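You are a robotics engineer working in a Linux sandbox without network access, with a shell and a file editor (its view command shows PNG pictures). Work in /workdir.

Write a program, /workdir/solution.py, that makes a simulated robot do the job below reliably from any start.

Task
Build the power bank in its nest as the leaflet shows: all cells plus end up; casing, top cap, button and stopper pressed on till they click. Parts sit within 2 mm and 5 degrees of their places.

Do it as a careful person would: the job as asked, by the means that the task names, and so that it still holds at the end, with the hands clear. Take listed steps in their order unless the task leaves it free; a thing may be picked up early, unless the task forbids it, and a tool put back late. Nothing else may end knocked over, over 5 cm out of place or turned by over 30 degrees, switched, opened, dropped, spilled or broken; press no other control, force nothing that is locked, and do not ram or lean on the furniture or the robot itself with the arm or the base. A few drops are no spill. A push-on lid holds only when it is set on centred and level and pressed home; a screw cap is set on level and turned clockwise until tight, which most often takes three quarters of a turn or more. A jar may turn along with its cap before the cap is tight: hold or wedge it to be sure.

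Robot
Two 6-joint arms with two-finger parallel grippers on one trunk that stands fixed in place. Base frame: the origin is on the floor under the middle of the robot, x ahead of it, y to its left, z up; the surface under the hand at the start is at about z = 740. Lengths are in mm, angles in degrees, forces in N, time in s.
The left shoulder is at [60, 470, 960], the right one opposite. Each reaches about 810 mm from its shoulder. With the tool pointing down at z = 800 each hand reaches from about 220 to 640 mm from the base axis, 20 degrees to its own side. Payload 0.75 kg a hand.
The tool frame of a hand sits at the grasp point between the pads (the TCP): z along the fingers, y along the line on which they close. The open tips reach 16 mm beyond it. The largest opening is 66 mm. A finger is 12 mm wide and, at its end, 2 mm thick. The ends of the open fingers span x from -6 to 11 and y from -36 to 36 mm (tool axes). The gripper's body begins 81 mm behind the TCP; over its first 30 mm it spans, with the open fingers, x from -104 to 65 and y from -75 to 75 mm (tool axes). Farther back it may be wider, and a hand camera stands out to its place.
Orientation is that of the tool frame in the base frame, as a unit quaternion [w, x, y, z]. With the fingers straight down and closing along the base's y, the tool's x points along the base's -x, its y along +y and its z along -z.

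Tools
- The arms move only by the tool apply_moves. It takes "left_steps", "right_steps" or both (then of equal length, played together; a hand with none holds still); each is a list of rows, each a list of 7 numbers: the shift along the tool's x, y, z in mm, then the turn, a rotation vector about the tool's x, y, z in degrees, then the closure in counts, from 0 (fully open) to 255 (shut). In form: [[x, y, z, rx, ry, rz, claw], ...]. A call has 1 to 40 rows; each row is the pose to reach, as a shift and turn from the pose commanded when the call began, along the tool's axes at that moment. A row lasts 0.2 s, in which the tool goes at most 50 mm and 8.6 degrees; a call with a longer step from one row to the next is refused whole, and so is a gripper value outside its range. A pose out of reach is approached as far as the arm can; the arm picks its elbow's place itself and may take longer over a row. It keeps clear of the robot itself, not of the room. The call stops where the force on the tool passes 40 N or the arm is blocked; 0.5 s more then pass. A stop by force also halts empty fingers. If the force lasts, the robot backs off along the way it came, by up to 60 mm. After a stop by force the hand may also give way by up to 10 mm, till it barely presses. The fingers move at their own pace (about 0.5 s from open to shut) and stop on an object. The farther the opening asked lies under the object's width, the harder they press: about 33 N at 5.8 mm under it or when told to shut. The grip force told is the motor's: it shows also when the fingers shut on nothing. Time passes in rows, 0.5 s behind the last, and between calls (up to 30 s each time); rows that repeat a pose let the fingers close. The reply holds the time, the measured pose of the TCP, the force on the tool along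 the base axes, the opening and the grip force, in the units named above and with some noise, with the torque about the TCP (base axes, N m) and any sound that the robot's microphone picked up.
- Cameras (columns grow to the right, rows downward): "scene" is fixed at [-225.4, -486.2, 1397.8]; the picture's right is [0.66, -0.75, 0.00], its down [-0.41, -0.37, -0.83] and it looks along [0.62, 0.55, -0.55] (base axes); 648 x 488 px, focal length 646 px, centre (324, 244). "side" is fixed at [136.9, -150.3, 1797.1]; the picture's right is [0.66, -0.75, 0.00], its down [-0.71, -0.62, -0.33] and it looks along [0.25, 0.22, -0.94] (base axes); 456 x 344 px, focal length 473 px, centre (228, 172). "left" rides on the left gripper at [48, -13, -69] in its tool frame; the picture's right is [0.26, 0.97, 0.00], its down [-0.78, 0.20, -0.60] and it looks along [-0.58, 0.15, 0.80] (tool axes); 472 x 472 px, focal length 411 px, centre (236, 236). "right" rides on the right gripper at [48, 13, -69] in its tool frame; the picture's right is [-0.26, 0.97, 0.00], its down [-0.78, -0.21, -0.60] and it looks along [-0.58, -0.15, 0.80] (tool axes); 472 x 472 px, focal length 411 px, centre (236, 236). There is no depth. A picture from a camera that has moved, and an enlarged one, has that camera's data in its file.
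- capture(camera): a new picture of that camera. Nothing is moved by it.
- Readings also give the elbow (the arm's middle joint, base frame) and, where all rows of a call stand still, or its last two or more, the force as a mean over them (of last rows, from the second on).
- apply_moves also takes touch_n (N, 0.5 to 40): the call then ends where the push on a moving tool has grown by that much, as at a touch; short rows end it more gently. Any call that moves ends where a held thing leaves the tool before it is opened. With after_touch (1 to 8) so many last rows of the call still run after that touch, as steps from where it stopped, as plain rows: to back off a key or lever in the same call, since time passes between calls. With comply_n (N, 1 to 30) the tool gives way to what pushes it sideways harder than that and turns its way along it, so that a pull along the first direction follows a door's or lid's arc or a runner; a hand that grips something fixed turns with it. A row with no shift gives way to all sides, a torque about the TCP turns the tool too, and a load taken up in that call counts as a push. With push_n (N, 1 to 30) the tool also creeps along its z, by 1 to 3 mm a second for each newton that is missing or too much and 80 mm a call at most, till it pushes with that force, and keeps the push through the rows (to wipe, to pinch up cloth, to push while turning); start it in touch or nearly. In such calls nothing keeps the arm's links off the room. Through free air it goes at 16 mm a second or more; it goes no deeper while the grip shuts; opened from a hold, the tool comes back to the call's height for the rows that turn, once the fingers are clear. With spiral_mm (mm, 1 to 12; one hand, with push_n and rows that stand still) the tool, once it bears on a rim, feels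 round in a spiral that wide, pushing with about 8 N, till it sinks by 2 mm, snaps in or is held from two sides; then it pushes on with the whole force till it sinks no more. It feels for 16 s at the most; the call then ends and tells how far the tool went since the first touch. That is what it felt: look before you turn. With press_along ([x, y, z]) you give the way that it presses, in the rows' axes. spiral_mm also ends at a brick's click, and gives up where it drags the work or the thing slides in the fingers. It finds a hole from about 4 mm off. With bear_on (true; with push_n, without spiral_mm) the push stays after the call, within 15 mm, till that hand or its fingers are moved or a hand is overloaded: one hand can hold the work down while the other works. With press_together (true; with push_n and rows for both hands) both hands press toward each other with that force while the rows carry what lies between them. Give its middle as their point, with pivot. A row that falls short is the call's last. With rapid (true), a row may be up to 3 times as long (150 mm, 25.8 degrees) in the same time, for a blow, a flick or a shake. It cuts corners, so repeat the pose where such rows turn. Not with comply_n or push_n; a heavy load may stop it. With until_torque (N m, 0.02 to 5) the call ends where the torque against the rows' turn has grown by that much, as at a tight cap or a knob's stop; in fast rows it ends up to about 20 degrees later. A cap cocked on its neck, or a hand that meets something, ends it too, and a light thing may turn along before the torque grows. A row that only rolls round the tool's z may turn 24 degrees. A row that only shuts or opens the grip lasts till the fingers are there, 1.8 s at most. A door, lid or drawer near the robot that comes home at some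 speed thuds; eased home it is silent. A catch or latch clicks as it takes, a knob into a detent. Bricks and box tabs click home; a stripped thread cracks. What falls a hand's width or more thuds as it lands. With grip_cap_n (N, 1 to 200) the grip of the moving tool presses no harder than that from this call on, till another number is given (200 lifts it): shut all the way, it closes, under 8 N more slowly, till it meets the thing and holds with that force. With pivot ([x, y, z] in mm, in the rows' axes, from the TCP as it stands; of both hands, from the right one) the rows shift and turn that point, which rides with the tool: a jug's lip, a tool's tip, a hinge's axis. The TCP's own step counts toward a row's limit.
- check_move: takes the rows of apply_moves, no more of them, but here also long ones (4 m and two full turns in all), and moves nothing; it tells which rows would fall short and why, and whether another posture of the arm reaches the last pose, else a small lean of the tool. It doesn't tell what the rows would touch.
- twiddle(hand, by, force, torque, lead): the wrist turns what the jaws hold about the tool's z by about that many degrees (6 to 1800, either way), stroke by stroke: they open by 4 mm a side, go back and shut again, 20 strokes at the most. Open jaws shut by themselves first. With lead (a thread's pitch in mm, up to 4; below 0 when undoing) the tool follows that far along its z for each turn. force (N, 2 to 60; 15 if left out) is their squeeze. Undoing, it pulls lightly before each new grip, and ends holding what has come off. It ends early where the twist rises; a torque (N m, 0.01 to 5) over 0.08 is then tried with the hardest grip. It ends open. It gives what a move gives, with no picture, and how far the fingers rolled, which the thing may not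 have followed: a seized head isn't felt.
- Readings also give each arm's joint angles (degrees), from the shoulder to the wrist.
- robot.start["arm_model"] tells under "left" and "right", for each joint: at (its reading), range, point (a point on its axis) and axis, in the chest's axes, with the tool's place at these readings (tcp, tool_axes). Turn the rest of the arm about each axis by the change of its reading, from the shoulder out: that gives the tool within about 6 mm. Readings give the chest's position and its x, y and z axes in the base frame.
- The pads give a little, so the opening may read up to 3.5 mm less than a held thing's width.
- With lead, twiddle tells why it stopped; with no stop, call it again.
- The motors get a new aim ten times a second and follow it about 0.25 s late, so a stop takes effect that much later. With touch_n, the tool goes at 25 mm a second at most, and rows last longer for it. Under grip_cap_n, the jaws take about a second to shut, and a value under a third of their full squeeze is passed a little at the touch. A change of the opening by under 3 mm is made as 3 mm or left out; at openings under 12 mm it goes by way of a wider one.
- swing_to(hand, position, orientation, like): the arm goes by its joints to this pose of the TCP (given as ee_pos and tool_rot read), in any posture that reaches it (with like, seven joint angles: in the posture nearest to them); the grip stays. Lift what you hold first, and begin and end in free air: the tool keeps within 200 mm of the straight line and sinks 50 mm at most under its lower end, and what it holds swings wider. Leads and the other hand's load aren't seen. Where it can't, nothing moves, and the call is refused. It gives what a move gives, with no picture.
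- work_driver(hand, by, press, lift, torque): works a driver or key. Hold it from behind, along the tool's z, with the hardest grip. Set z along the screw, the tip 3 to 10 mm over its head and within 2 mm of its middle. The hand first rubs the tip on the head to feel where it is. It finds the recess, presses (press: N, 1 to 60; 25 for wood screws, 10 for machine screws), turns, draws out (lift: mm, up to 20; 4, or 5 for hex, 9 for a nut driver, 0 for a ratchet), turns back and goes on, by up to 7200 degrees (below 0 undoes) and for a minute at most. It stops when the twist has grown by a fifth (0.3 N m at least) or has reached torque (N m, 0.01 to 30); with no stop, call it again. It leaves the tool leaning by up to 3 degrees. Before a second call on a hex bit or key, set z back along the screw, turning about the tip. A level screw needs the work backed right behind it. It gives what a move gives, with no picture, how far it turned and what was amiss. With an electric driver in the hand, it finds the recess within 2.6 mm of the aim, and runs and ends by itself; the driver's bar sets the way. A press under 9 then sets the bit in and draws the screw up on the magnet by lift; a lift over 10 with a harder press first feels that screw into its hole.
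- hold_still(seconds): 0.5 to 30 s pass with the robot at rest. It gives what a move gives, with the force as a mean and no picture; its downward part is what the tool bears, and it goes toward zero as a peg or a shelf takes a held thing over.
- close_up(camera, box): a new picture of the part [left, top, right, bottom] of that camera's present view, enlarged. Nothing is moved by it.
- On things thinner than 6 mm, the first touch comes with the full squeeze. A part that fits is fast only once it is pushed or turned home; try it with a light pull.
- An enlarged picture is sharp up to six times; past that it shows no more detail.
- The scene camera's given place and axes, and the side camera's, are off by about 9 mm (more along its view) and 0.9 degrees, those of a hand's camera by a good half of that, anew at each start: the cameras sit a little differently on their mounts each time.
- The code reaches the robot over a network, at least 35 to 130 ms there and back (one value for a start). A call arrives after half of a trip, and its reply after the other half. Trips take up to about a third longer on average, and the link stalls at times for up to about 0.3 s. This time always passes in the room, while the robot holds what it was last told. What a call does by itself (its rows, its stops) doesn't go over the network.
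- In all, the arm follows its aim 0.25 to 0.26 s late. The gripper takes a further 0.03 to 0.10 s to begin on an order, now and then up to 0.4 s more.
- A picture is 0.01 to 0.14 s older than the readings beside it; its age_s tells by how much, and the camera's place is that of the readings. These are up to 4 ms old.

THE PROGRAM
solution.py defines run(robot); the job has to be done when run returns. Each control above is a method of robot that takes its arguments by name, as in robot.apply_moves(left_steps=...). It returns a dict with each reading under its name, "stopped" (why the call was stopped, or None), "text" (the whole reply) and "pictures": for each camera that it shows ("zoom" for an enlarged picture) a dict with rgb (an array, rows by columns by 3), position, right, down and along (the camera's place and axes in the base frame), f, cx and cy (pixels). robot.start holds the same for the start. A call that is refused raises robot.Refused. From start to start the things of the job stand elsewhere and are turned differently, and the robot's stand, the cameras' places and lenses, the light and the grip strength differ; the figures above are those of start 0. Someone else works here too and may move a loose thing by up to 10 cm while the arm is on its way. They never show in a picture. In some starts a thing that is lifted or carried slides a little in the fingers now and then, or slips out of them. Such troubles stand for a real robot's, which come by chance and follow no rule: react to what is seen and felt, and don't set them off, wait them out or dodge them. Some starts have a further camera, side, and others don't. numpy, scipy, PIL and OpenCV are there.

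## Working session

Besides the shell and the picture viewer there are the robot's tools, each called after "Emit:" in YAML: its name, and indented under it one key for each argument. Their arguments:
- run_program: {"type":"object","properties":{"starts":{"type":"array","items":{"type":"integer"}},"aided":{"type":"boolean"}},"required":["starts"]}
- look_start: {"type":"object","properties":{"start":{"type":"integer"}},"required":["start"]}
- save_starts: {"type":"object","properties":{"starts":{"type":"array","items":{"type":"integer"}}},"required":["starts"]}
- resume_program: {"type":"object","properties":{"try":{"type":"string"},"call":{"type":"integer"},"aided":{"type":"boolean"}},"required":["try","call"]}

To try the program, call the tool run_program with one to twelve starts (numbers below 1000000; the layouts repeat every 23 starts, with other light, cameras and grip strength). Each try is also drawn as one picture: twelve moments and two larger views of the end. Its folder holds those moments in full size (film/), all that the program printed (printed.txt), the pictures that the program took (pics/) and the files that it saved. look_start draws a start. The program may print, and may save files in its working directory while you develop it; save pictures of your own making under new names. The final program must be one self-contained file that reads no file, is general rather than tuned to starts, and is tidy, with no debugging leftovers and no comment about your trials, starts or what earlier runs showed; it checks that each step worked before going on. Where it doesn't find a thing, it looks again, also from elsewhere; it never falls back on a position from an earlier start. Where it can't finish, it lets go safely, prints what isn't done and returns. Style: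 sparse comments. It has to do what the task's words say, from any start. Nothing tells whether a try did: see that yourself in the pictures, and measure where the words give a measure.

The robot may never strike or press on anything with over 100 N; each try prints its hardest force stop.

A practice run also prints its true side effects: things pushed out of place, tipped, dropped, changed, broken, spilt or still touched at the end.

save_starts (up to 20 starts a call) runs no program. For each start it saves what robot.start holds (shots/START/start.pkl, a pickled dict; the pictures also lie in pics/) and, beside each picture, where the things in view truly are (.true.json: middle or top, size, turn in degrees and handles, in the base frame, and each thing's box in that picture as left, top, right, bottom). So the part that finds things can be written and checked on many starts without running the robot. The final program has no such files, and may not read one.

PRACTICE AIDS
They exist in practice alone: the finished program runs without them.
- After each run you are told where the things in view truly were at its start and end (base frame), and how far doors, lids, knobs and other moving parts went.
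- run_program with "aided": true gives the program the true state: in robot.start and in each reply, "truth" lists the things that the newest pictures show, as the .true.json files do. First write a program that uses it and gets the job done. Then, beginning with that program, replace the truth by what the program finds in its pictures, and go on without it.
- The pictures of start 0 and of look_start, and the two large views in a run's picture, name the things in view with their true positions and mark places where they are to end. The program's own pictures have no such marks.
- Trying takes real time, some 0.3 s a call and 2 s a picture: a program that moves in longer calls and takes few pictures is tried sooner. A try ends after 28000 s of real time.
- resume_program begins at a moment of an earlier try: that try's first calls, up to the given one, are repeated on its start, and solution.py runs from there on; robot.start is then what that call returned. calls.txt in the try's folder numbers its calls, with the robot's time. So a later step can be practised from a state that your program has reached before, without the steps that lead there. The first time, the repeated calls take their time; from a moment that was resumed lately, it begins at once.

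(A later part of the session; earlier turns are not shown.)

```bash
cd /workdir; sed -n 1,420p src/l_work.py
```

```text
# ---------------------------------------------------------------- the steps of the leaflet

# A rim that a part meets at some height over its seat: the play there along and across the nest,
# how hard the part may be rubbed about on it, and whose rim it is.
Gate = collections.namedtuple('Gate', 'height play rub guide', defaults=(0, None))


class Step:
    """A part, what it goes on, its seat there, the gates on the way and how far off its seat it can sit.

    The fingertips can land at the height rim over the seat; the part may then still be spare too high.
    A part that cannot be held nearly all the way in goes in at a slope, one end first.
    """

    def __init__(self, kind, base, seat, gates, loose=(0.35, 0.35), rim=-99, spare=0, slope=0, clicks=False):
        self.kind, self.base, self.seat, self.gates, self.loose = kind, base, pose(seat), gates, loose
        self.rim, self.spare, self.slope, self.clicks = rim, spare, slope, clicks


STEPS = [
    Step('bottom cap', 'nest', (0, 0, 0), [Gate(8.7, (0.6, 1.0), 4.5)], (0.5, 1.2)),
    Step('green plate', 'bottom cap', (0, 0, 4), [Gate(7, (1.0, 0.3))], rim=7, spare=2, slope=9),
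    Step('black holder', 'bottom cap', (0, 0, 5.6), [Gate(5.4, (0.45, 0.45), 4.5)], rim=5.4, spare=1.5),
    *[Step('cell', 'black holder', (k * PITCH, 0, 0.8), [Gate(11.2, (0.6, 0.6))], (0.65, 0.65)) for k in range(-2, 3)],
    Step('orange holder', 'black holder', (0, 0, 56.1), [Gate(9.1, (0.7, 0.7), 2.2, 'cell')], (0.65, 0.65)),
    Step('red plate', 'orange holder', (0, 0, 10.25), [Gate(4.75, (0.6, 0.5))], rim=0, spare=3),
    Step('board', 'orange holder', (0, 0, 11.85), [Gate(3.15, (0.6, 0.5))]),
    Step('casing', 'bottom cap', (0, 0, 4), [Gate(73, (0.8, 0.8), 0, 'orange holder'), Gate(13.6, (0.9, 0.9), 7.5, 'black holder'),
                                             Gate(7, (0.7, 0.7), 7.5)], (0.2, 0.2), clicks=True),
    Step('top cap', 'casing', (0, 0, 76.8), [Gate(5.2, (0.55, 0.55), 4.5)], (0.2, 0.2), rim=5.2, spare=2.2, clicks=True),
    Step('button', 'top cap', (32, 0, 5.15), [Gate(4.9, (0.6, 0.6), 3)], rim=4.85, spare=2.2, clicks=True),
    Step('stopper', 'top cap', (-28, 0, 4.8), [Gate(5.2, (0.6, 0.6), 3)], rim=5.2, spare=2.2, clicks=True),
]
PUSHES, RUBS = (8, 15, 22, 28, 33), (1.5, 2.2, 3, 4.5, 6, 7.5)
# Where a gate may truly be, from where the pictures have it.
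BIASES = 0.3 * np.array(list(itertools.product(range(-8, 9), repeat=2)))


def sloped(kind, T, slope):
    """The pose T with one end raised, the other still on its level."""
    return T @ pose(abs(np.sin(np.radians(slope))) * SHAPES[kind].hi[0] * EZ, about(1, slope))


def backed(T, distance):
    return T @ pose((0, 0, -distance))


def passing(offsets, play):
    """How likely a part at each of the offsets is to pass a gate, for each bias."""
    return np.exp(-0.5 * norm((offsets[:, None] - BIASES) / play) ** 2)


def feet_of(mesh):
    """The corners of a long part's underside, or the middle of a short one's."""
    return np.array([(x * mesh.hi[0], y * mesh.hi[1], 0) for x, y in CORNERS]) if mesh.hi[0] > 45 else np.zeros((1, 3))


class Stack:
    """How the parts built in, the arms and the load stand to the nest, from all pictures of one step.

    Each has a nudge about a common origin; a part's nudge also moves what it carries, an arm's is its trim.
    """

    LOAD = -3

    def __init__(self, job, origin):
        self.job, self.origin, self.things, self.seen_from = job, pose(origin), [job.nest, *job.built], {}
        self.home, count = [thing.T for thing in self.things], len(self.things) + 3
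        self.links, self.mean, self.cov = np.eye(count), np.zeros((count, 6)), np.eye(6 * count).reshape(count, 6, count, 6) * 1e-4
        for k, thing in enumerate(job.built, 1):
            self.links[k] += self.links[self.things.index(job.part(thing.step.base))]
            along, across = thing.step.loose
            self.cov[k, :, k] = self.here(thing.T, (along, across, 0.15), (0.3, 0.15, 0.8 * across))
        self.free = self.cov.copy()

    def here(self, T, shift, turn):
        """The covariance about the origin for a doubt along and about the axes of T."""
        A = np.c_[np.eye(6, 3), twists(T[:3, 3], np.eye(3), self.origin[:3, 3])]
        return A @ spread(shift, turn, T[:3, :3]) @ A.T

    def number(self, arm):
        return self.job.arms.index(arm) - 2

    def motion(self, nudge):
        return nudged(self.origin, nudge) @ inv(self.origin)

    def motion_of(self, things):
        return self.motion(np.mean([self.links[self.things.index(thing)] @ self.mean for thing in things], 0))

    def place(self, nudges, shots=()):
        for thing, home, nudge in zip(self.things, self.home, self.links @ nudges):
            thing.T = self.motion(nudge) @ home
        for arm in self.job.arms:
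            arm.trim = self.motion(nudges[self.number(arm)])
        for shot in shots:
            shot.place()

    def jog(self, arm):
        """A touch may have shifted the parts within their play, and bent the arm."""
        self.cov += 0.4 * self.free
        self.cov[self.number(arm), :, self.number(arm)] += spread(0.45, 0.1)

    def search(self, shots, guides):
        """A first guess of the nudges that are still in much doubt, one after the other."""
        nudges = self.mean.copy()
        tasks = [(self.number(shot.arm), things, [shot], share)
                 for shot in shots for things, share in ((self.things, 1), (self.things[:1], 0.3))]
        for k in sorted({*range(1, len(self.things))[:1], *map(self.things.index, guides)} - {0}):
            tasks.append((k, list(itertools.compress(self.things, self.links[:, k])), shots, 1))
        self.place(nudges, shots)
        for k, things, some, share in tasks:
            cov = self.cov[k, :, k] * share
            if cov[0, 0] + cov[1, 1] > 0.3:
                group = [(thing.mesh, inv(self.origin) @ thing.T) for thing in things]
                fit = Fit(some, group, self.origin, cov, self.job.hiding(things, some), count=400, rounds=3)
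                nudges[k] += np.sign(k) * gap(fit.T, self.origin)
                self.place(nudges, shots)
        return nudges

    def look(self, shots, guides):
        """Takes in new shots; tells for each edge point of the guides and the last part how well it was found."""
        for shot in shots:
            doubt = min(0.05 + 0.08 * np.abs(shot.q - self.seen_from.get(shot.arm, np.inf)).max(), 1.5)
            self.cov[self.number(shot.arm), :, self.number(shot.arm)] += spread((doubt, doubt, doubt / 2), doubt / 5)
            self.seen_from[shot.arm] = shot.q
        nudges, things, links = self.search(shots, guides), list(self.things), self.links.copy()
        holder = next((arm for arm in self.job.arms if arm.load), None)
        if holder:
            self.job.sight_load(holder, shots)
            things.append(holder.load)
            links[self.LOAD, self.number(holder)] = 1
            self.cov[self.LOAD] = self.cov[:, :, self.LOAD] = 0
            self.cov[self.LOAD, :, self.LOAD] = self.here(holder.tool(), (0.6, 0.4, 0.6), (1, 0.7, 0.5))
        prior = np.linalg.inv(self.cov.reshape(nudges.size, -1))
        for _ in range(2):
            rows = []
            for shot in shots:
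                others = [*self.job.hiding(things, [shot]), *shot.fingers()]
                X, u, n, steps, body = visible_edges(shot, [thing.body() for thing in things], others, 1600)
                if len(X):
                    moves = links[body] - self.links[self.number(shot.arm)]
                    J = moves[:, :, None] * edge_jacobian(shot, X, n, self.origin[:3, 3])[:, None]
                    rows.append((J.reshape(len(X), -1), *edge_candidates(shot, u, n, steps, 4), body))
            if not rows:
                raise Trouble('the nest is out of sight')
            J, offset, score, body = (np.concatenate(x) for x in zip(*rows))
            step, found, H = match_edges(J, offset, score, np.zeros(nudges.size), prior, (nudges - self.mean).ravel(),
                                         (1.6, 1.2, 0.9, 0.7, 0.6), 0.12)
            nudges += step.reshape(-1, 6)
            self.place(nudges, shots)
            if holder:
                holder.load.T = self.motion(step.reshape(-1, 6)[self.LOAD]) @ holder.tool() @ holder.grasp
                holder.grasp = inv(holder.tool()) @ holder.load.T
        nudges[self.LOAD] = 0
        self.mean, self.cov = nudges, np.linalg.inv(prior + H).reshape(self.cov.shape)
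        return found[np.isin(body, [things.index(thing) for thing in (*guides, self.things[-1])])]


class Fitting:
    """Puts the part that an arm holds into its seat, while the other arm watches."""

    def __init__(self, job, step, leg):
        self.job, self.rig, self.step, self.leg, self.arm, self.thing = job, job.rig, step, leg, leg.arm, leg.arm.load
        self.place, self.axes, self.gate, self.clicks = job.seat(step), job.nest.T[:3, :3], step.gates[0], job.rig.clicks
        self.stack, self.watcher = Stack(job, self.place[:3, 3] + self.gate.height * EZ), None
        self.corners = feet_of(self.thing.mesh)
        level = apply(leg.end, self.corners)[:, 2]
        self.leading = level < level.min() + 2
        middle = apply(leg.end, self.corners[self.leading]).mean(0)
        self.uphill = self.axes.T @ unit((leg.end[:3, 3] - middle) * (1, 1, 0)) * (step.slope > 0)

    def guides(self):
        """The things that make up the present gate."""
        return [thing for thing in self.stack.things if thing.kind == (self.gate.guide or self.step.base)]

    def guided(self, T):
        """A planned pose, moved as the guides have turned out to lie."""
        return self.stack.motion_of(self.guides()) @ T

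    def tool_at(self, height, aside=(0, 0, 0)):
        """The tool pose that has the part so high over its place."""
        return self.guided(shifted(self.leg.end, height * EZ + self.axes @ aside)) @ inv(self.arm.grasp)

    def points(self):
        """The part's leading corners in the tool frame."""
        return apply(self.arm.grasp, self.corners[self.leading])

    def offsets(self):
        """How far the leading corners are from their places, in the nest's axes."""
        return (apply(self.arm.tool(), self.points()) - apply(self.tool_at(0), self.points())) @ self.axes

    def height(self):
        return self.offsets()[:, 2]

    def lowest(self):
        """The height at which the fingertips land."""
        tips = apply(self.leg.end @ inv(self.arm.grasp), opened(FINGER_ENDS, self.leg.grasp.width))[:, 2].min()
        return max(self.place[2, 3] + self.step.rim - tips, 0)

    def scene(self):
        T = self.arm.tool() @ self.arm.grasp if self.arm.load else self.thing.T
        return np.r_[box_of(*self.job.part(self.step.base).body()), box_of(self.thing.mesh, T)]

    def look(self, arm=None):
        """Looks with the working hand and the watching hand, or with one hand alone."""
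        shots = [self.rig.shot(arm or self.arm)]
        if self.watcher and not arm:
            shots.append(self.rig.shot(self.watcher, self.scene()))
        found = self.stack.look(shots, self.guides())
        if len(shots) > 1 and len(found) > 100 and found.mean() < 0.1:
            raise Lost('the %s is not in its place' % self.guides()[0].kind)
        return shots

    def approach(self):
        job, arm, rig = self.job, self.arm, self.rig
        others = [thing for thing in job.built if thing.kind == self.thing.kind]
        away = -4 * sum(np.sign(x) for thing in others if abs(x := (inv(self.place) @ thing.T)[0, 3]) < 1.5 * PITCH)
        tops = [box_of(*thing.body())[:, 2].max() - self.place[2, 3] for thing in self.stack.things if thing not in others]
        entry = max(self.gate.height, *tops)
        job.travel(arm, arm.joints(reachable(arm, self.tool_at(entry + 21, (away, 34, 0)))))
        rig.anchor(arm)
        self.look()
        rig.line(arm, self.tool_at(entry + 17, (away, 0, 0)), 12)
        rig.line(arm, self.tool_at(entry + 7, (away / 4, 0, 0)), 5)
        self.watcher = job.watch(arm, self.scene())
        if job.check_poles(self.thing, self.look()):
            arm.grasp = inv(arm.tool()) @ self.thing.T
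            raise Trouble('the cell is upside down')

    def descend(self, height):
        """Goes down in short stretches that keep the part on its line."""
        start = self.height().mean()
        for level in np.linspace(start, height, int(abs(start - height) / 14) + 2)[1:]:
            self.rig.line(self.arm, self.tool_at(level, 2 * self.uphill), 5, free=False)
            if level > height:
                box = apply(self.arm.grasp, box_of(self.thing.mesh, ALONE))
                self.rig.steer(self.arm, self.tool_at(level), box, (1.2, 1.2, 3), 3, self.axes)
        if start - height > 20:
            self.look()

    def try_gate(self, aside):
        """Aims the part at the gate and dips it; where it lands on the rim, feels round. Tells whether it is through."""
        arm, rig, gate = self.arm, self.rig, self.gate
        depth = max(gate.height - 3.5, self.lowest() - 0.5)
        inside = max(gate.height - 1.9, 0.65 * gate.height + 0.35 * self.lowest())
        q = arm.joints(self.tool_at(gate.height, aside + 2 * self.uphill))
        arc = arm.motion(q, self.points()).mean(0)[:, 1]
        axes = self.axes - np.outer(EZ, arc @ self.axes / arc[2]) * (1, 1, 0)
        if rig.steer(arm, arm.tool(q + SHOULDER * 2.5 / arc[2]), self.points(), (*gate.play, 1.1), 10, axes) > 3:
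            return False
        rig.dip(arm, self.points().mean(0), self.height().mean() - depth)
        if self.height().max() > inside and gate.rub:
            middle = self.tool_at(self.height().mean(), aside)
            rig.bear(arm, middle, self.points().mean(0), 5)
            for sideways in RUBS:
                if sideways <= gate.rub and self.height().mean() > inside:
                    rig.rub(arm, middle, self.points().mean(0), 5, sideways)
        elif self.height().min() > inside:
            rig.dip(arm, self.points().mean(0), self.height().mean() - depth + 2.2)
        self.stack.jog(arm)
        if self.thing.kind != 'cell' or self.height().max() > inside:
            self.look()
        return self.height().max() < inside

    def enter(self):
        """Gets the part through the present gate, and past the last one as far down as it goes in the hand."""
        arm, rig, gate = self.arm, self.rig, self.gate
        belief, drifts = (1 + 2 * norm(BIASES) ** 2) ** -1.5, [np.zeros(2)]
        for _ in range(8):
            aim = BIASES[np.argmax(passing(BIASES, np.add(gate.play, 0.1)) @ belief)] - np.mean(drifts, 0)
            if self.try_gate(np.r_[aim, 0]) and (gate is not self.step.gates[-1] or self.lower()):
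                return
            landed = (self.offsets() - 2 * self.uphill)[:, :2]
            belief *= 1 - 0.85 * passing(landed, gate.play).min(0)
            drifts.append(np.clip(landed.mean(0) - aim, -0.8, 0.8))
            rig.line(arm, shifted(arm.tool(), (gate.height + 5.5 - self.height().min()) * EZ), 4, free=False)
            if gate is self.step.gates[0]:
                rig.anchor(arm)
            self.look()
            rig.line(arm, self.tool_at(gate.height + 3, 2 * self.uphill), 4)
        raise Trouble('the %s does not go in' % self.thing.kind)

    def lower(self):
        """Takes the part down in stretches, while it follows; tells whether it came far enough."""
        arm, rig, low = self.arm, self.rig, self.lowest()
        if self.step.slope:
            return self.line_up(max(low + 1, 2.8))
        while (height := self.height().mean()) > low + 0.6:
            if height > low + 3.5:
                rig.line(arm, self.tool_at(max(height - 5.5, low)), 3, free=False)
            else:
                rig.dip(arm, self.points().mean(0), height - low + 0.5)
            if self.height().mean() > height - 1:
                break
        if self.height().mean() > low + 1.2 and self.gate.rub and not self.step.clicks:
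            rig.bear(arm, arm.tool(), self.points().mean(0), 7)
        return self.step.clicks or self.height().mean() < low + 3.5

    def line_up(self, height):
        """Brings a sloping part's lower end to the wall and its upper end over the opening, so that it falls in when let go."""
        arm, rig = self.arm, self.rig
        rig.steer(arm, self.tool_at(height, 1.5 * self.uphill), self.points(), (1, 0.45, 0.8), 3, self.axes)
        tolerance = np.where(self.leading[:, None], (0.5, 0.5, 0.9), (9, 0.35, 9))
        for tries in (6, 0, 6, 0, 6):
            if not tries:
                self.look()
            miss = rig.steer(arm, self.tool_at(height, -0.5 * self.uphill), apply(arm.grasp, self.corners), tolerance, tries, self.axes)
            if not tries and miss < 1.4:
                break
        return self.height().max() < self.gate.height - 1

    def clicked(self):
        return self.rig.clicks > self.clicks

    def press(self, arm, point):
        """Pushes down harder and harder till there is a click."""
        start = arm.tool()
        with contextlib.suppress(Trouble):
            for force in PUSHES:
                if not self.clicked():
                    self.rig.bear(arm, shifted(start, (arm.tool() - start)[2, 3] * EZ), point, force)
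        self.rig.bear(arm, arm.tool(), point, 0)

    def touch(self, X):
        """Sets the shut fingertips of a hand lightly on the point X; tells the arm and the point on it that touches."""
        job, rig = self.job, self.rig
        room, options = Room(job.heights(), np.full(EXTENT, TABLE, np.float32)), []
        turns = np.array(list(itertools.product(range(0, 360, 15), range(-40, 41, 5))), float)
        R = self.axes @ about(2, turns[:, 0]) @ DOWN @ about(1, turns[:, 1])
        points = TIP + 4.5 * np.outer(np.clip(-R[:, 2, 0] / 0.08, -1, 1), EX)
        T = pose(X - (R @ points[..., None])[..., 0], R)
        for arm in job.arms:
            cost = rate_tool(arm, T, np.zeros(len(T)), room)[0] + (turns[:, 1] / 25) ** 2 + np.abs(R[:, :, 1] @ self.axes[:, 0])
            cost += np.nan_to_num(np.abs(arm.joints(T) - arm.q).max(1)) / 100
            options.append((cost.min(), arm, cost.argmin()))
        cost, arm, k = min(options, key=lambda option: option[0])
        if not np.isfinite(cost):
            raise Trouble('out of reach')
        arm.opening = 66
        job.travel(arm, arm.joints(shifted(T[k], 18 * EZ)))
        rig.anchor(arm)
        self.look(arm)
        rig.grip(arm, 0, grip_cap_n=HARD_GRIP)
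        rig.line(arm, shifted(T[k], 3 * EZ), 5)
        rig.steer(arm, shifted(T[k], 2.5 * EZ), points[k][None], (0.7, 0.7, 1), 6, self.axes)
        rig.land(arm, points[k])
        self.stack.jog(arm)
        return arm, points[k]

    def seen(self):
        """Where the part lies now that it is let go, and how far its corners are from their places."""
        job, thing, shots = self.job, self.thing, self.look()
        seat = min(twins_of(thing.kind, self.guided(self.place)), key=lambda T: norm(gap(T, thing.T)[3:]))
        best = job.refit(thing, shots, spread((1.2, 1.2, 0.4), (0.5, 0.5, 1)), seat)
        high, (length, width, _) = self.step.gates[-1].height, thing.mesh.hi
        tilts = [about(axis, sign * min(np.degrees(high / size / 2), 20)) for axis, size in ((0, width), (1, length)) for sign in (-1, 1)]
        for askew in [pose(high * EZ), *(pose(high / 2 * EZ, R) for R in tilts if length > 45)]:
            fit = job.refit(thing, shots, spread(1.5, (3, 1.5, 1.5), self.axes), seat @ askew)
            if fit.score > best.score + 0.04:
                best = fit
        if best.score < 0.2:
            raise Lost('the %s is gone from its seat' % thing.kind)
        thing.T = best.T
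        return apply(best.T, self.corners) - apply(seat, self.corners)

    def settle(self, off):
        """Nudges a part that lies on a rim toward its place, with a fingertip near its worse end."""
        ends = off.reshape(2, 2, 3).mean(1)
        worse = int(np.argmax(norm(ends)))
        normal = self.thing.T[:3, 2] * (1, 1, 0)
        way = unit(-ends[worse] * (1, 1, 0) / 2 + unit(normal) * min(norm(normal) / 0.03, 1))
        spot = apply(self.thing.T, ((2 * worse - 1) * 42, 0, 2 if self.thing.kind in PLATES else self.thing.mesh.hi[2]))
        arm, _ = self.touch(spot)
        self.rig.line(arm, shifted(arm.tool(), way * (norm(ends[worse, :2]) + 2.5) - EZ), 2, free=False)
        self.job.withdraw(arm)

    def review(self):
        """Brings both cameras back to look at the part."""
        self.job.look_over(self.arm, self.thing, self.leg.hold)
        self.watcher = self.job.watch(self.arm, self.scene())

    def check(self):
        """Makes sure that the part let go lies in its seat, or ready to be pressed home."""
        limit = self.gate.height - 1.2 if self.step.clicks else 1.8
        for attempt in range(5):
            off = self.seen()
            if off[:, 2].max() < limit or self.clicked():
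                return
            if attempt == 4 or self.thing.kind in ('cell', 'casing', *SMALL) or norm(off).max() > 12:
                raise Trouble('the %s is not in its seat' % self.thing.kind)
            self.settle(off)
            self.review()

    def put_in(self):
        job, arm, thing, step = self.job, self.arm, self.thing, self.step
        self.approach()
        for self.gate in step.gates:
            self.descend(self.gate.height + 3)
            self.enter()
        if step.clicks and self.lowest() < 0.3:
            self.press(arm, self.points().mean(0))
        if thing.kind == 'casing' and not self.clicked():
            raise Trouble('the casing does not click')
        job.let_go(arm, self.leg.release)
        self.stack.jog(arm)
        if not self.clicked():
            self.check()
        for _ in range(3):
            if step.clicks and not self.clicked():
                presser, point = self.touch(apply(thing.T, (0, 0, thing.mesh.hi[2])))
                self.press(presser, point)
                job.withdraw(presser)
        if step.clicks and not self.clicked():
            job.doubts.append('the %s did not click' % thing.kind)

    def run(self):
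        try:
            self.put_in()
```

```bash
cd /workdir; sed -n 421,820p src/l_work.py
```

```text
        finally:
            self.stack.place(0 * self.stack.mean)
        self.thing.T, self.thing.step = self.place, self.step
        self.job.loose.remove(self.thing)
        self.job.built.append(self.thing)


# ---------------------------------------------------------------- handling the parts

# Thin plates roll out of a hard grip.
GRIPS, HARD_GRIP = {'green plate': 5, 'red plate': 5, 'board': 15}, 200
TIPS = TIP + np.outer((-0.1, 0.1), EY)
PATIENCE = 2600  # seconds after which no further attempt is begun


class Leg:
    """One carry of a part: by which arm and grasp, from which pose to which, and whether that is its seat."""

    def __init__(self, thing, arms, grasps, legs, cost):
        source, target, choice = legs[0]
        self.thing, self.cost, self.last = thing, cost, len(legs) == 1
        self.arm, self.grasp = arms[choice // len(grasps)], grasps[choice % len(grasps)]
        self.start, skew = source.ways[source.way[choice]]
        self.hold = inv(self.start) @ skewed(self.start @ self.grasp.T, *skew)
        self.end = target.ways[target.way[choice]][0]
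        self.opening, self.release, self.failures = source.opening[choice], target.opening[choice], 0


@contextlib.contextmanager
def shunning(arm, T):
    """Makes the arm's plans avoid the tool pose T from now on if something goes wrong meanwhile."""
    try:
        yield
    except Lost:
        raise
    except Trouble:
        arm.shunned.append(T)
        raise


def holds(arm, grasp):
    return arm.width > 0.25 and -4.5 < arm.width - grasp.width < 3


def squared(grasp, planned):
    """A part's pose in the tool frame, centred between the fingers and flat to them as the planned grasp has it."""
    pinch = apply(planned.T, TIP)
    R = turn_onto(grasp[:3, :3] @ planned.T[:3, 1], EY) @ grasp[:3, :3]
    return pose(apply(grasp, pinch) * (1, 0, 1) - R @ pinch, R)


class Builder(Table):

    def __init__(self, robot):
        super().__init__(robot)
        self.leg, self.stale, self.doubts, self.cleared = None, True, [], collections.Counter()

    def part(self, kind):
        return next(thing for thing in [self.nest] + self.built if thing.kind == kind)

    def seat(self, step):
        return self.part(step.base).T @ step.seat

    def steps_left(self):
        return [step for step in STEPS if all(thing.step is not step for thing in self.built)]

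    def outlook(self, thing, without):
        """The step for a thing, its seat, and the heights of the stack and of all else when its turn has come."""
        steps, stack = self.steps_left(), list(self.built)
        own = [step for step in steps if step.kind == thing.kind]
        step = own[0 if own[0] is steps[0] else -1]
        for coming in steps[:steps.index(step) + 1]:
            stack.append(Thing(coming.kind, next(t for t in [self.nest] + stack if t.kind == coming.base).T @ coming.seat))
        gone = {earlier.kind for earlier in steps[:steps.index(step)]} - {thing.kind}
        rest = self.heights([thing, *without, *self.built, *(t for t in self.loose if t.kind in gone)])
        return step, stack[-1].T, height_map([t.body() for t in stack[:-1]]), rest

    def route(self, thing, aside=False, later=False, without=(), held=None, avoid=(), spots=8):
        """The first leg of the best way for a thing to its seat, or None.

        aside: by way of a spot on the table, away from the points to avoid; later: as it would be when its turn has come;
        held: the leg that has it in hand.
        """
        step, seat, stack, rest = self.outlook(thing, without)
        then, grasps = np.maximum(stack, rest), list(grasps_of(thing.kind))
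        now = then if later else self.heights([thing, *without])
        if held:
            T = inv(held.arm.grasp)
            grasps.append(Grasp(apply(T, TIP), T[:3, :3], 0, held.grasp.width, 0, held.grasp.last))
        goal = Station([sloped(thing.kind, T, slope) for T in twins_of(thing.kind, seat) for slope in {step.slope, -step.slope}])
        floor = np.maximum(stack if thing.kind == 'cell' else seat[2, 3] + step.rim - step.spare, rest).astype(np.float32)
        rate_stations(self.arms, thing.kind, grasps, [goal], Room(then, floor))
        goal.cost[~np.tile([grasp.last for grasp in grasps], 2)] = np.inf
        # As a last resort the hand goes nearer to the tall furniture than it likes to.
        snug = np.where(now > self.fixed, now, np.maximum(cv2.erode(self.fixed, disc(5)), np.minimum(self.fixed, TABLE + 25)))
        stops = None
        for skews, heights in ((SQUARE, now), (ASKEW, now), (ASKEW, snug))[:1 if held else 3]:
            start = Station(twins_of(thing.kind, thing.T), skews=skews)
            rate_stations(self.arms, thing.kind, grasps, [start], Room(heights, now))
            if held:
                start.cost[:] = np.inf
                start.cost[(self.arms.index(held.arm) + 1) * len(grasps) - 1] = 0
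            cost, legs = cheapest_route(start, [], goal, not aside)
            if cost > 6.5 and np.isfinite(start.cost).any():
                stops = self.stops(thing.kind, grasps, np.maximum(now, then), avoid, spots) if stops is None else stops
                cost, legs = cheapest_route(start, stops, goal, not aside)
            if legs:
                return Leg(thing, self.arms, grasps, legs, cost)

    def spots(self, heights, radius, near, avoid=(), most=8):
        """Free places on the table, away from the nest, for a thing of that radius that may be turned to fit in."""
        area = self.area & (norm(GRID_POINTS - self.nest.T[:2, 3]) > 35 + 0.75 * radius)
        for X in avoid:
            area &= norm(GRID_POINTS - X[:2]) > 50
        spots = []
        for room in (radius + 12, min(radius, 42)):
            for spot in free_spots(heights, area, room, near, most):
                if len(spots) < most and all(norm(spot - other) > 40 for other in spots):
                    spots.append(spot)
        return spots

    def stops(self, kind, grasps, heights, avoid, most):
        radius = norm((SHAPES[kind].hi - SHAPES[kind].lo)[[0, 2]]) / 2 + 6
        spots = self.spots(heights, radius, (self.nest.T[0, 3] - 130, self.nest.T[1, 3] / 2), avoid, most)
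        stops = stations_at(kind, spots, heights)
        if stops:
            rate_stations(self.arms, kind, grasps, stops, Room(heights))
        return stops

    def in_nest(self, thing):
        return np.all(np.abs(apply(inv(self.nest.T) @ thing.T, thing.mesh.skin)[:, :2]) < (60, 20), 1).any()

    def best_leg(self, things, aside):
        """The cheapest carry of one of the things, or else of a neighbour that is in their way."""
        for spots in (8, 24):
            legs = [leg for thing in things if (leg := self.route(thing, aside, spots=spots))]
            if legs:
                return min(legs, key=lambda leg: leg.cost)
        for thing in things:
            spacing = {other: min(norm(other.middle() - X) for X in (thing.middle(), self.nest.T[:3, 3]))
                       for other in self.loose if other is not thing and self.cleared[other.kind] < 2 * KINDS[other.kind].count}
            near = sorted(spacing, key=spacing.get)[:6]
            for blockers in [[other] for other in near] + [near]:
                freed = self.route(thing, aside, without=blockers)
                for other in blockers if freed else ():
                    if leg := self.route(other, aside=True, avoid=[thing.middle(), other.middle(), freed.end[:3, 3]]):
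                        self.cleared[other.kind] += 1
                        return leg

    def choose(self):
        """What to carry next: what lies in the nest, what the stack will put out of reach, or the part whose turn it is."""
        kind = self.steps_left()[0].kind
        due, inside = [t for t in self.loose if t.kind == kind], [t for t in self.loose if self.in_nest(t)]
        if not due:
            raise Lost('no %s is in sight' % kind)
        if inside and (leg := self.best_leg(inside, len(inside) > 1 or inside[0] not in due)):
            return leg
        for thing in self.loose:
            if thing.kind != kind and not thing.can_wait:
                thing.can_wait, waiting = True, self.route(thing, later=True)
                if not waiting or waiting.cost > 8:
                    leg = self.route(thing, aside=True) if waiting else self.best_leg([thing], True)
                    if leg and (not waiting or leg.cost < waiting.cost - 0.5):
                        thing.can_wait = False
                        return leg
        leg = self.best_leg(due, False)
        if not leg:
            self.lose(due[0])
        return leg

    def look_over(self, arm, thing, hold):
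        """Takes the arm to where it sees the whole thing, near to where it will grip it."""
        room, X = self.room(), box_of(*thing.body())
        is_long = thing.mesh.hi[0] > 45
        shifts = itertools.product((45, 60, 30) if is_long else (0, 20, -15), (0, 20, -20) if is_long else (40, -40, 25, -25), (-55, -80))
        T = reachable(arm, shifted(thing.T @ hold @ pose(list(shifts)), 15 * EZ))
        for share in (0.85, 0.45):
            q = self.viewpoints(arm, T, X, room, share)
            if not len(q):
                q = self.viewpoints(arm, orbit(arm, thing.middle(), (140, 240), (0, 45)), X, room, share)
                q = q[np.argsort(np.abs(q - arm.joints(thing.T @ hold)).max(1))]
            if len(q):
                arm.opening = 66
                return self.travel(arm, q[0], room)
        self.travel(arm, arm.joints(T[0]), room)

    def pick(self, leg):
        """Takes the thing up, unless a close look shows that the plan no longer holds."""
        arm, rig, thing = leg.arm, self.rig, leg.thing
        thing.T = leg.start
        self.look_over(arm, thing, leg.hold)
        rig.anchor(arm)
        shots = [rig.shot(arm)]
        poses = [thing.T, thing.turned(HALF_TURN)][:1 + (thing.kind in ('board', 'top cap'))]
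        cov = spread((2, 2, 1.2), 3 if thing.kind in SMALL else (1, 1, 2))
        fit = max((self.locate(thing, shots, cov, T) for T in poses), key=lambda fit: fit.score)
        if fit.score < LEAST_SCORE / (1 + self.misses(thing)):
            self.lose(thing)
        change, thing.T = gap(fit.T, thing.T), fit.T
        if self.check_poles(thing, shots) or norm(change[:3]) > 5 or norm(change[3:]) > 8:
            return
        near = reachable(arm, backed(thing.T @ leg.hold, 24))
        if norm(gap(near, arm.tool())[3:]) < 10:
            rig.line(arm, near, 18, wait=1)
        else:
            self.travel(arm, arm.joints(near), self.room([thing]))
        shots.append(rig.shot(arm))
        again = self.refit(thing, shots[1:], spread(1, 1))
        if again.points > 60 and again.score < 0.4 * fit.score:
            self.lose(thing)
        thing.T = self.refit(thing, shots, spread(1, (0.5, 0.5, 1))).T
        self.grasp(leg)

    def grasp(self, leg):
        """Closes the fingers on a thing that they stand just over; a thin plate on the bare table is scraped up."""
        arm, rig, thing = leg.arm, self.rig, leg.thing
        goal, scraped = thing.T @ leg.hold, thing.kind in THIN and apply(leg.grasp.T, FINGER_ENDS)[:, 2].min() > 0
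        rig.grip(arm, leg.opening)
        rig.line(arm, backed(goal, 1), 6)
        points = opened(TIPS, leg.opening) if thing.kind in THIN else TIP[None]
        rig.steer(arm, goal, points, (1.5, 1.0, 0.6), 8, levelled(goal, 0)[:3, :3])
        if scraped:
            rig.land(arm, TIP)
        taken = inv(arm.tool()) @ thing.T
        for _ in range(5):
            rig.grip(arm, 0, scraped, grip_cap_n=GRIPS.get(thing.kind, HARD_GRIP))
            if arm.squeeze > 2.5 and arm.width < leg.grasp.width + 1.5:
                break
        if not holds(arm, leg.grasp):
            rig.grip(arm, leg.opening)
            self.withdraw(arm)
            arm.shunned.append(goal)
            self.lose(thing)
        self.loose.remove(thing)
        arm.load, arm.grasp, self.leg = thing, squared(taken, leg.grasp), leg

    def sight_load(self, arm, shots):
        """Sees how the load sits in the fingers."""
        thing = arm.load
        thing.T = arm.tool() @ arm.grasp
        cov = spread((1, 0.6, 1), (2 if thing.kind in THIN else 0.7, 1.5, 0.8), arm.tool()[:3, :3])
        fit = self.locate(thing, shots, cov, arm.tool() @ squared(arm.grasp, self.leg.grasp))
        if thing.kind in SMALL and fit.score < 0.35:
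            fit = max(fit, self.locate(thing, shots, spread(1.2, 6)), key=lambda fit: fit.score)
        if fit.points > 60 and fit.score < 0.17:
            self.leg.failures += 2
            raise Trouble('the %s is not seen in the hand' % thing.kind)
        thing.T, arm.grasp = fit.T, inv(arm.tool()) @ fit.T

    def watch(self, worker, X):
        """Brings the other arm to where it sees the points X, best from the front; None if there is no such place."""
        arm, room, front = self.other(worker), self.room(), bearing(self.nest.T[:3, 1])
        low = Room(self.heights(), np.where(norm(GRID_POINTS - X.mean(0)[:2]) < 62, TABLE, self.heights()))
        for share, leeway, slants in ((0.85, 60, (42, 64)), (0.6, 100, (25, 64)), (0.4, 180, (15, 70))):
            T = np.r_[orbit(arm, X.mean(0), (210, 320 + leeway), slants, (front - leeway, front + leeway), 12000), arm.tool()[None]]
            q = self.viewpoints(arm, T, X, low, share)
            q = q[between_arms(arm, q, worker) > 55]
            sight = X.mean(0) - (arm.tool(q) @ arm.lens())[:, :3, 3]
            cost = (norm(sight) / 150 + (np.degrees(np.arcsin(unit(sight * (1, 1, 0)) @ self.nest.T[:3, 0])) / 35) ** 2
                    + ((angle(sight, -EZ) - 54) / 14) ** 2 + np.minimum(np.abs(q - arm.q).max(1), 40) / 60 + strain(q) / 3)
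            for best in q[np.argsort(cost)[:12]]:
                if np.abs(best - arm.q).max() < 0.01:
                    return arm
                try:
                    path = self.rig.course(arm, best, room)
                except Trouble:
                    continue
                if between_arms(arm, path, worker).min() > 30:
                    arm.opening = 66
                    self.rig.follow({arm: path}, wait=1)
                    return arm

    def withdraw(self, arm):
        """Backs an empty hand out the way it came."""
        self.rig.line(arm, reachable(arm, backed(arm.tool(), 40)), 10, free=False)

    def rise(self, arm):
        """Lifts the hand and its load straight up till they are clear of everything under them."""
        room = self.room()
        need = np.clip(22 - room.over(room.tight, arm.tool(), hand_points(arm)), 0, 110)
        if need > 8:
            self.rig.line(arm, shifted(arm.tool(), max(need, 25) * EZ), 8, free=False)

    def let_go(self, arm, opening):
        """Eases off any push, opens the fingers and backs away; the load is a loose thing again."""
        thing = arm.load
        thing.T = arm.tool() @ arm.grasp
        self.rig.grip(arm, arm.opening)
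        arm.load = None
        self.loose.append(thing)
        self.rig.grip(arm, opening)
        self.withdraw(arm)

    def put_down(self, leg):
        """Sets the load on the table, to be taken again later or in another way."""
        arm, rig, thing = leg.arm, self.rig, leg.thing
        self.travel(arm, arm.joints(reachable(arm, shifted(leg.end, 25 * EZ) @ inv(arm.grasp))))
        self.sight_load(arm, [rig.shot(arm)])
        rig.line(arm, shifted(leg.end, 4 * EZ) @ inv(arm.grasp), 8)
        rig.line(arm, shifted(leg.end, -1.5 * EZ) @ inv(arm.grasp), 2.5, free=False)
        self.let_go(arm, leg.release)
        thing.T = pose((*thing.T[:2, 3], leg.end[2, 3]), leg.end[:3, :3])
        thing.examined, thing.can_wait = thing.kind not in SMALL, True

    def abandon(self, arm):
        """Opens the hand just over a free spot, or else just over what is under it, whatever it may still hold."""
        heights, T = self.heights(), arm.tool()
        room, points = Room(heights), hand_points(arm)
        drop = apply(T, points)[:, 2].min() - T[2, 3]
        spots = self.spots(heights, 40, (T[:2, 3] + (350, 150 * arm.side)) / 2, most=16)
        for yaw, spot in itertools.product((0, 30, -30, 70, -70), spots):
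            low = pose(spot + (4 - drop) * EZ, about(2, yaw) @ T[:3, :3])
            if np.isfinite(strain(arm.joints(low))) and room.over(room.wide, low, points) > 2:
                self.travel(arm, arm.joints(reachable(arm, shifted(low, 25 * EZ))))
                break
        self.rig.line(arm, shifted(arm.tool(), (4 - room.over(room.tight, arm.tool(), points)) * EZ), 6, free=False)
        arm.load, self.stale = None, True
        self.rig.grip(arm, min(arm.width + 20, 66))
        self.rise(arm)

    def deliver(self, leg):
        """Takes the load to its seat or to the table; plans anew if it has slid in the fingers or did not go in."""
        arm, thing = leg.arm, leg.thing
        self.rise(arm)
        if arm.width < 0.25:
            arm.load = None
            raise Lost('the %s has slipped out' % thing.kind)
        if not holds(arm, leg.grasp) or leg.failures > 3:
            return self.abandon(arm)
        self.sight_load(arm, [self.rig.shot(arm)])
        slide = gap(inv(arm.grasp), leg.grasp.T)
        if leg.failures or self.stale or norm(slide[:3]) > 4 or norm(slide[3:]) > 6:
            due = thing.kind == self.steps_left()[0].kind and not any(map(self.in_nest, self.loose))
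            twisted = angle(arm.grasp[:3, :3] @ leg.grasp.T[:3, 1], EY) > 14 and not KINDS[thing.kind].is_round
            self.leg = self.route(thing, aside=not due or twisted or self.stale or leg.failures > 1, held=leg)
            if not self.leg:
                return self.abandon(arm)
            self.leg.failures, leg = leg.failures, self.leg
        leg.failures += 1
        with shunning(arm, leg.end @ inv(arm.grasp)):
            if leg.last:
                Fitting(self, self.steps_left()[0], leg).run()
            else:
                self.put_down(leg)

    def steady(self):
        """Gets an arm that was stopped into free air, where its commanded pose can be set again."""
        for arm in self.arms:
            if not arm.aim_known:
                self.rise(arm)
                self.rig.anchor(arm)

    def advance(self):
        self.steady()
        unknown = [thing for thing in self.loose if not thing.examined]
        if any(arm.load for arm in self.arms):
            self.deliver(self.leg)
        elif self.stale:
            if self.built:
                self.audit()
            self.survey()
            self.stale = False
        elif unknown:
            self.examine(unknown[0])
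        else:
            leg = self.choose()
            with shunning(leg.arm, leg.start @ leg.hold):
                self.pick(leg)

    def build(self):
        setbacks = 0
        while self.steps_left() and self.rig.time < PATIENCE:
            try:
                self.advance()
            except Exception as trouble:
                self.stale |= type(trouble) is not Trouble
                setbacks += 1
                if setbacks > 30:
                    raise

    def finish(self):
        """Lets go of anything held and takes both hands clear."""
        self.steady()
        for arm in self.arms:
            if arm.load:
                self.rise(arm)
                self.abandon(arm)
        for arm in sorted(self.arms, key=lambda arm: -arm.tool()[2, 3]):
            self.park(arm, self.room())


def run(robot):
    job = Builder(robot)
    for stage in (job.build, job.finish):
        try:
            stage()
        except Exception as trouble:
            print('Gave up:', trouble)
    for note in job.doubts + ['the %s is not built in' % step.kind for step in job.steps_left()]:
        print('Not done:', note)
```

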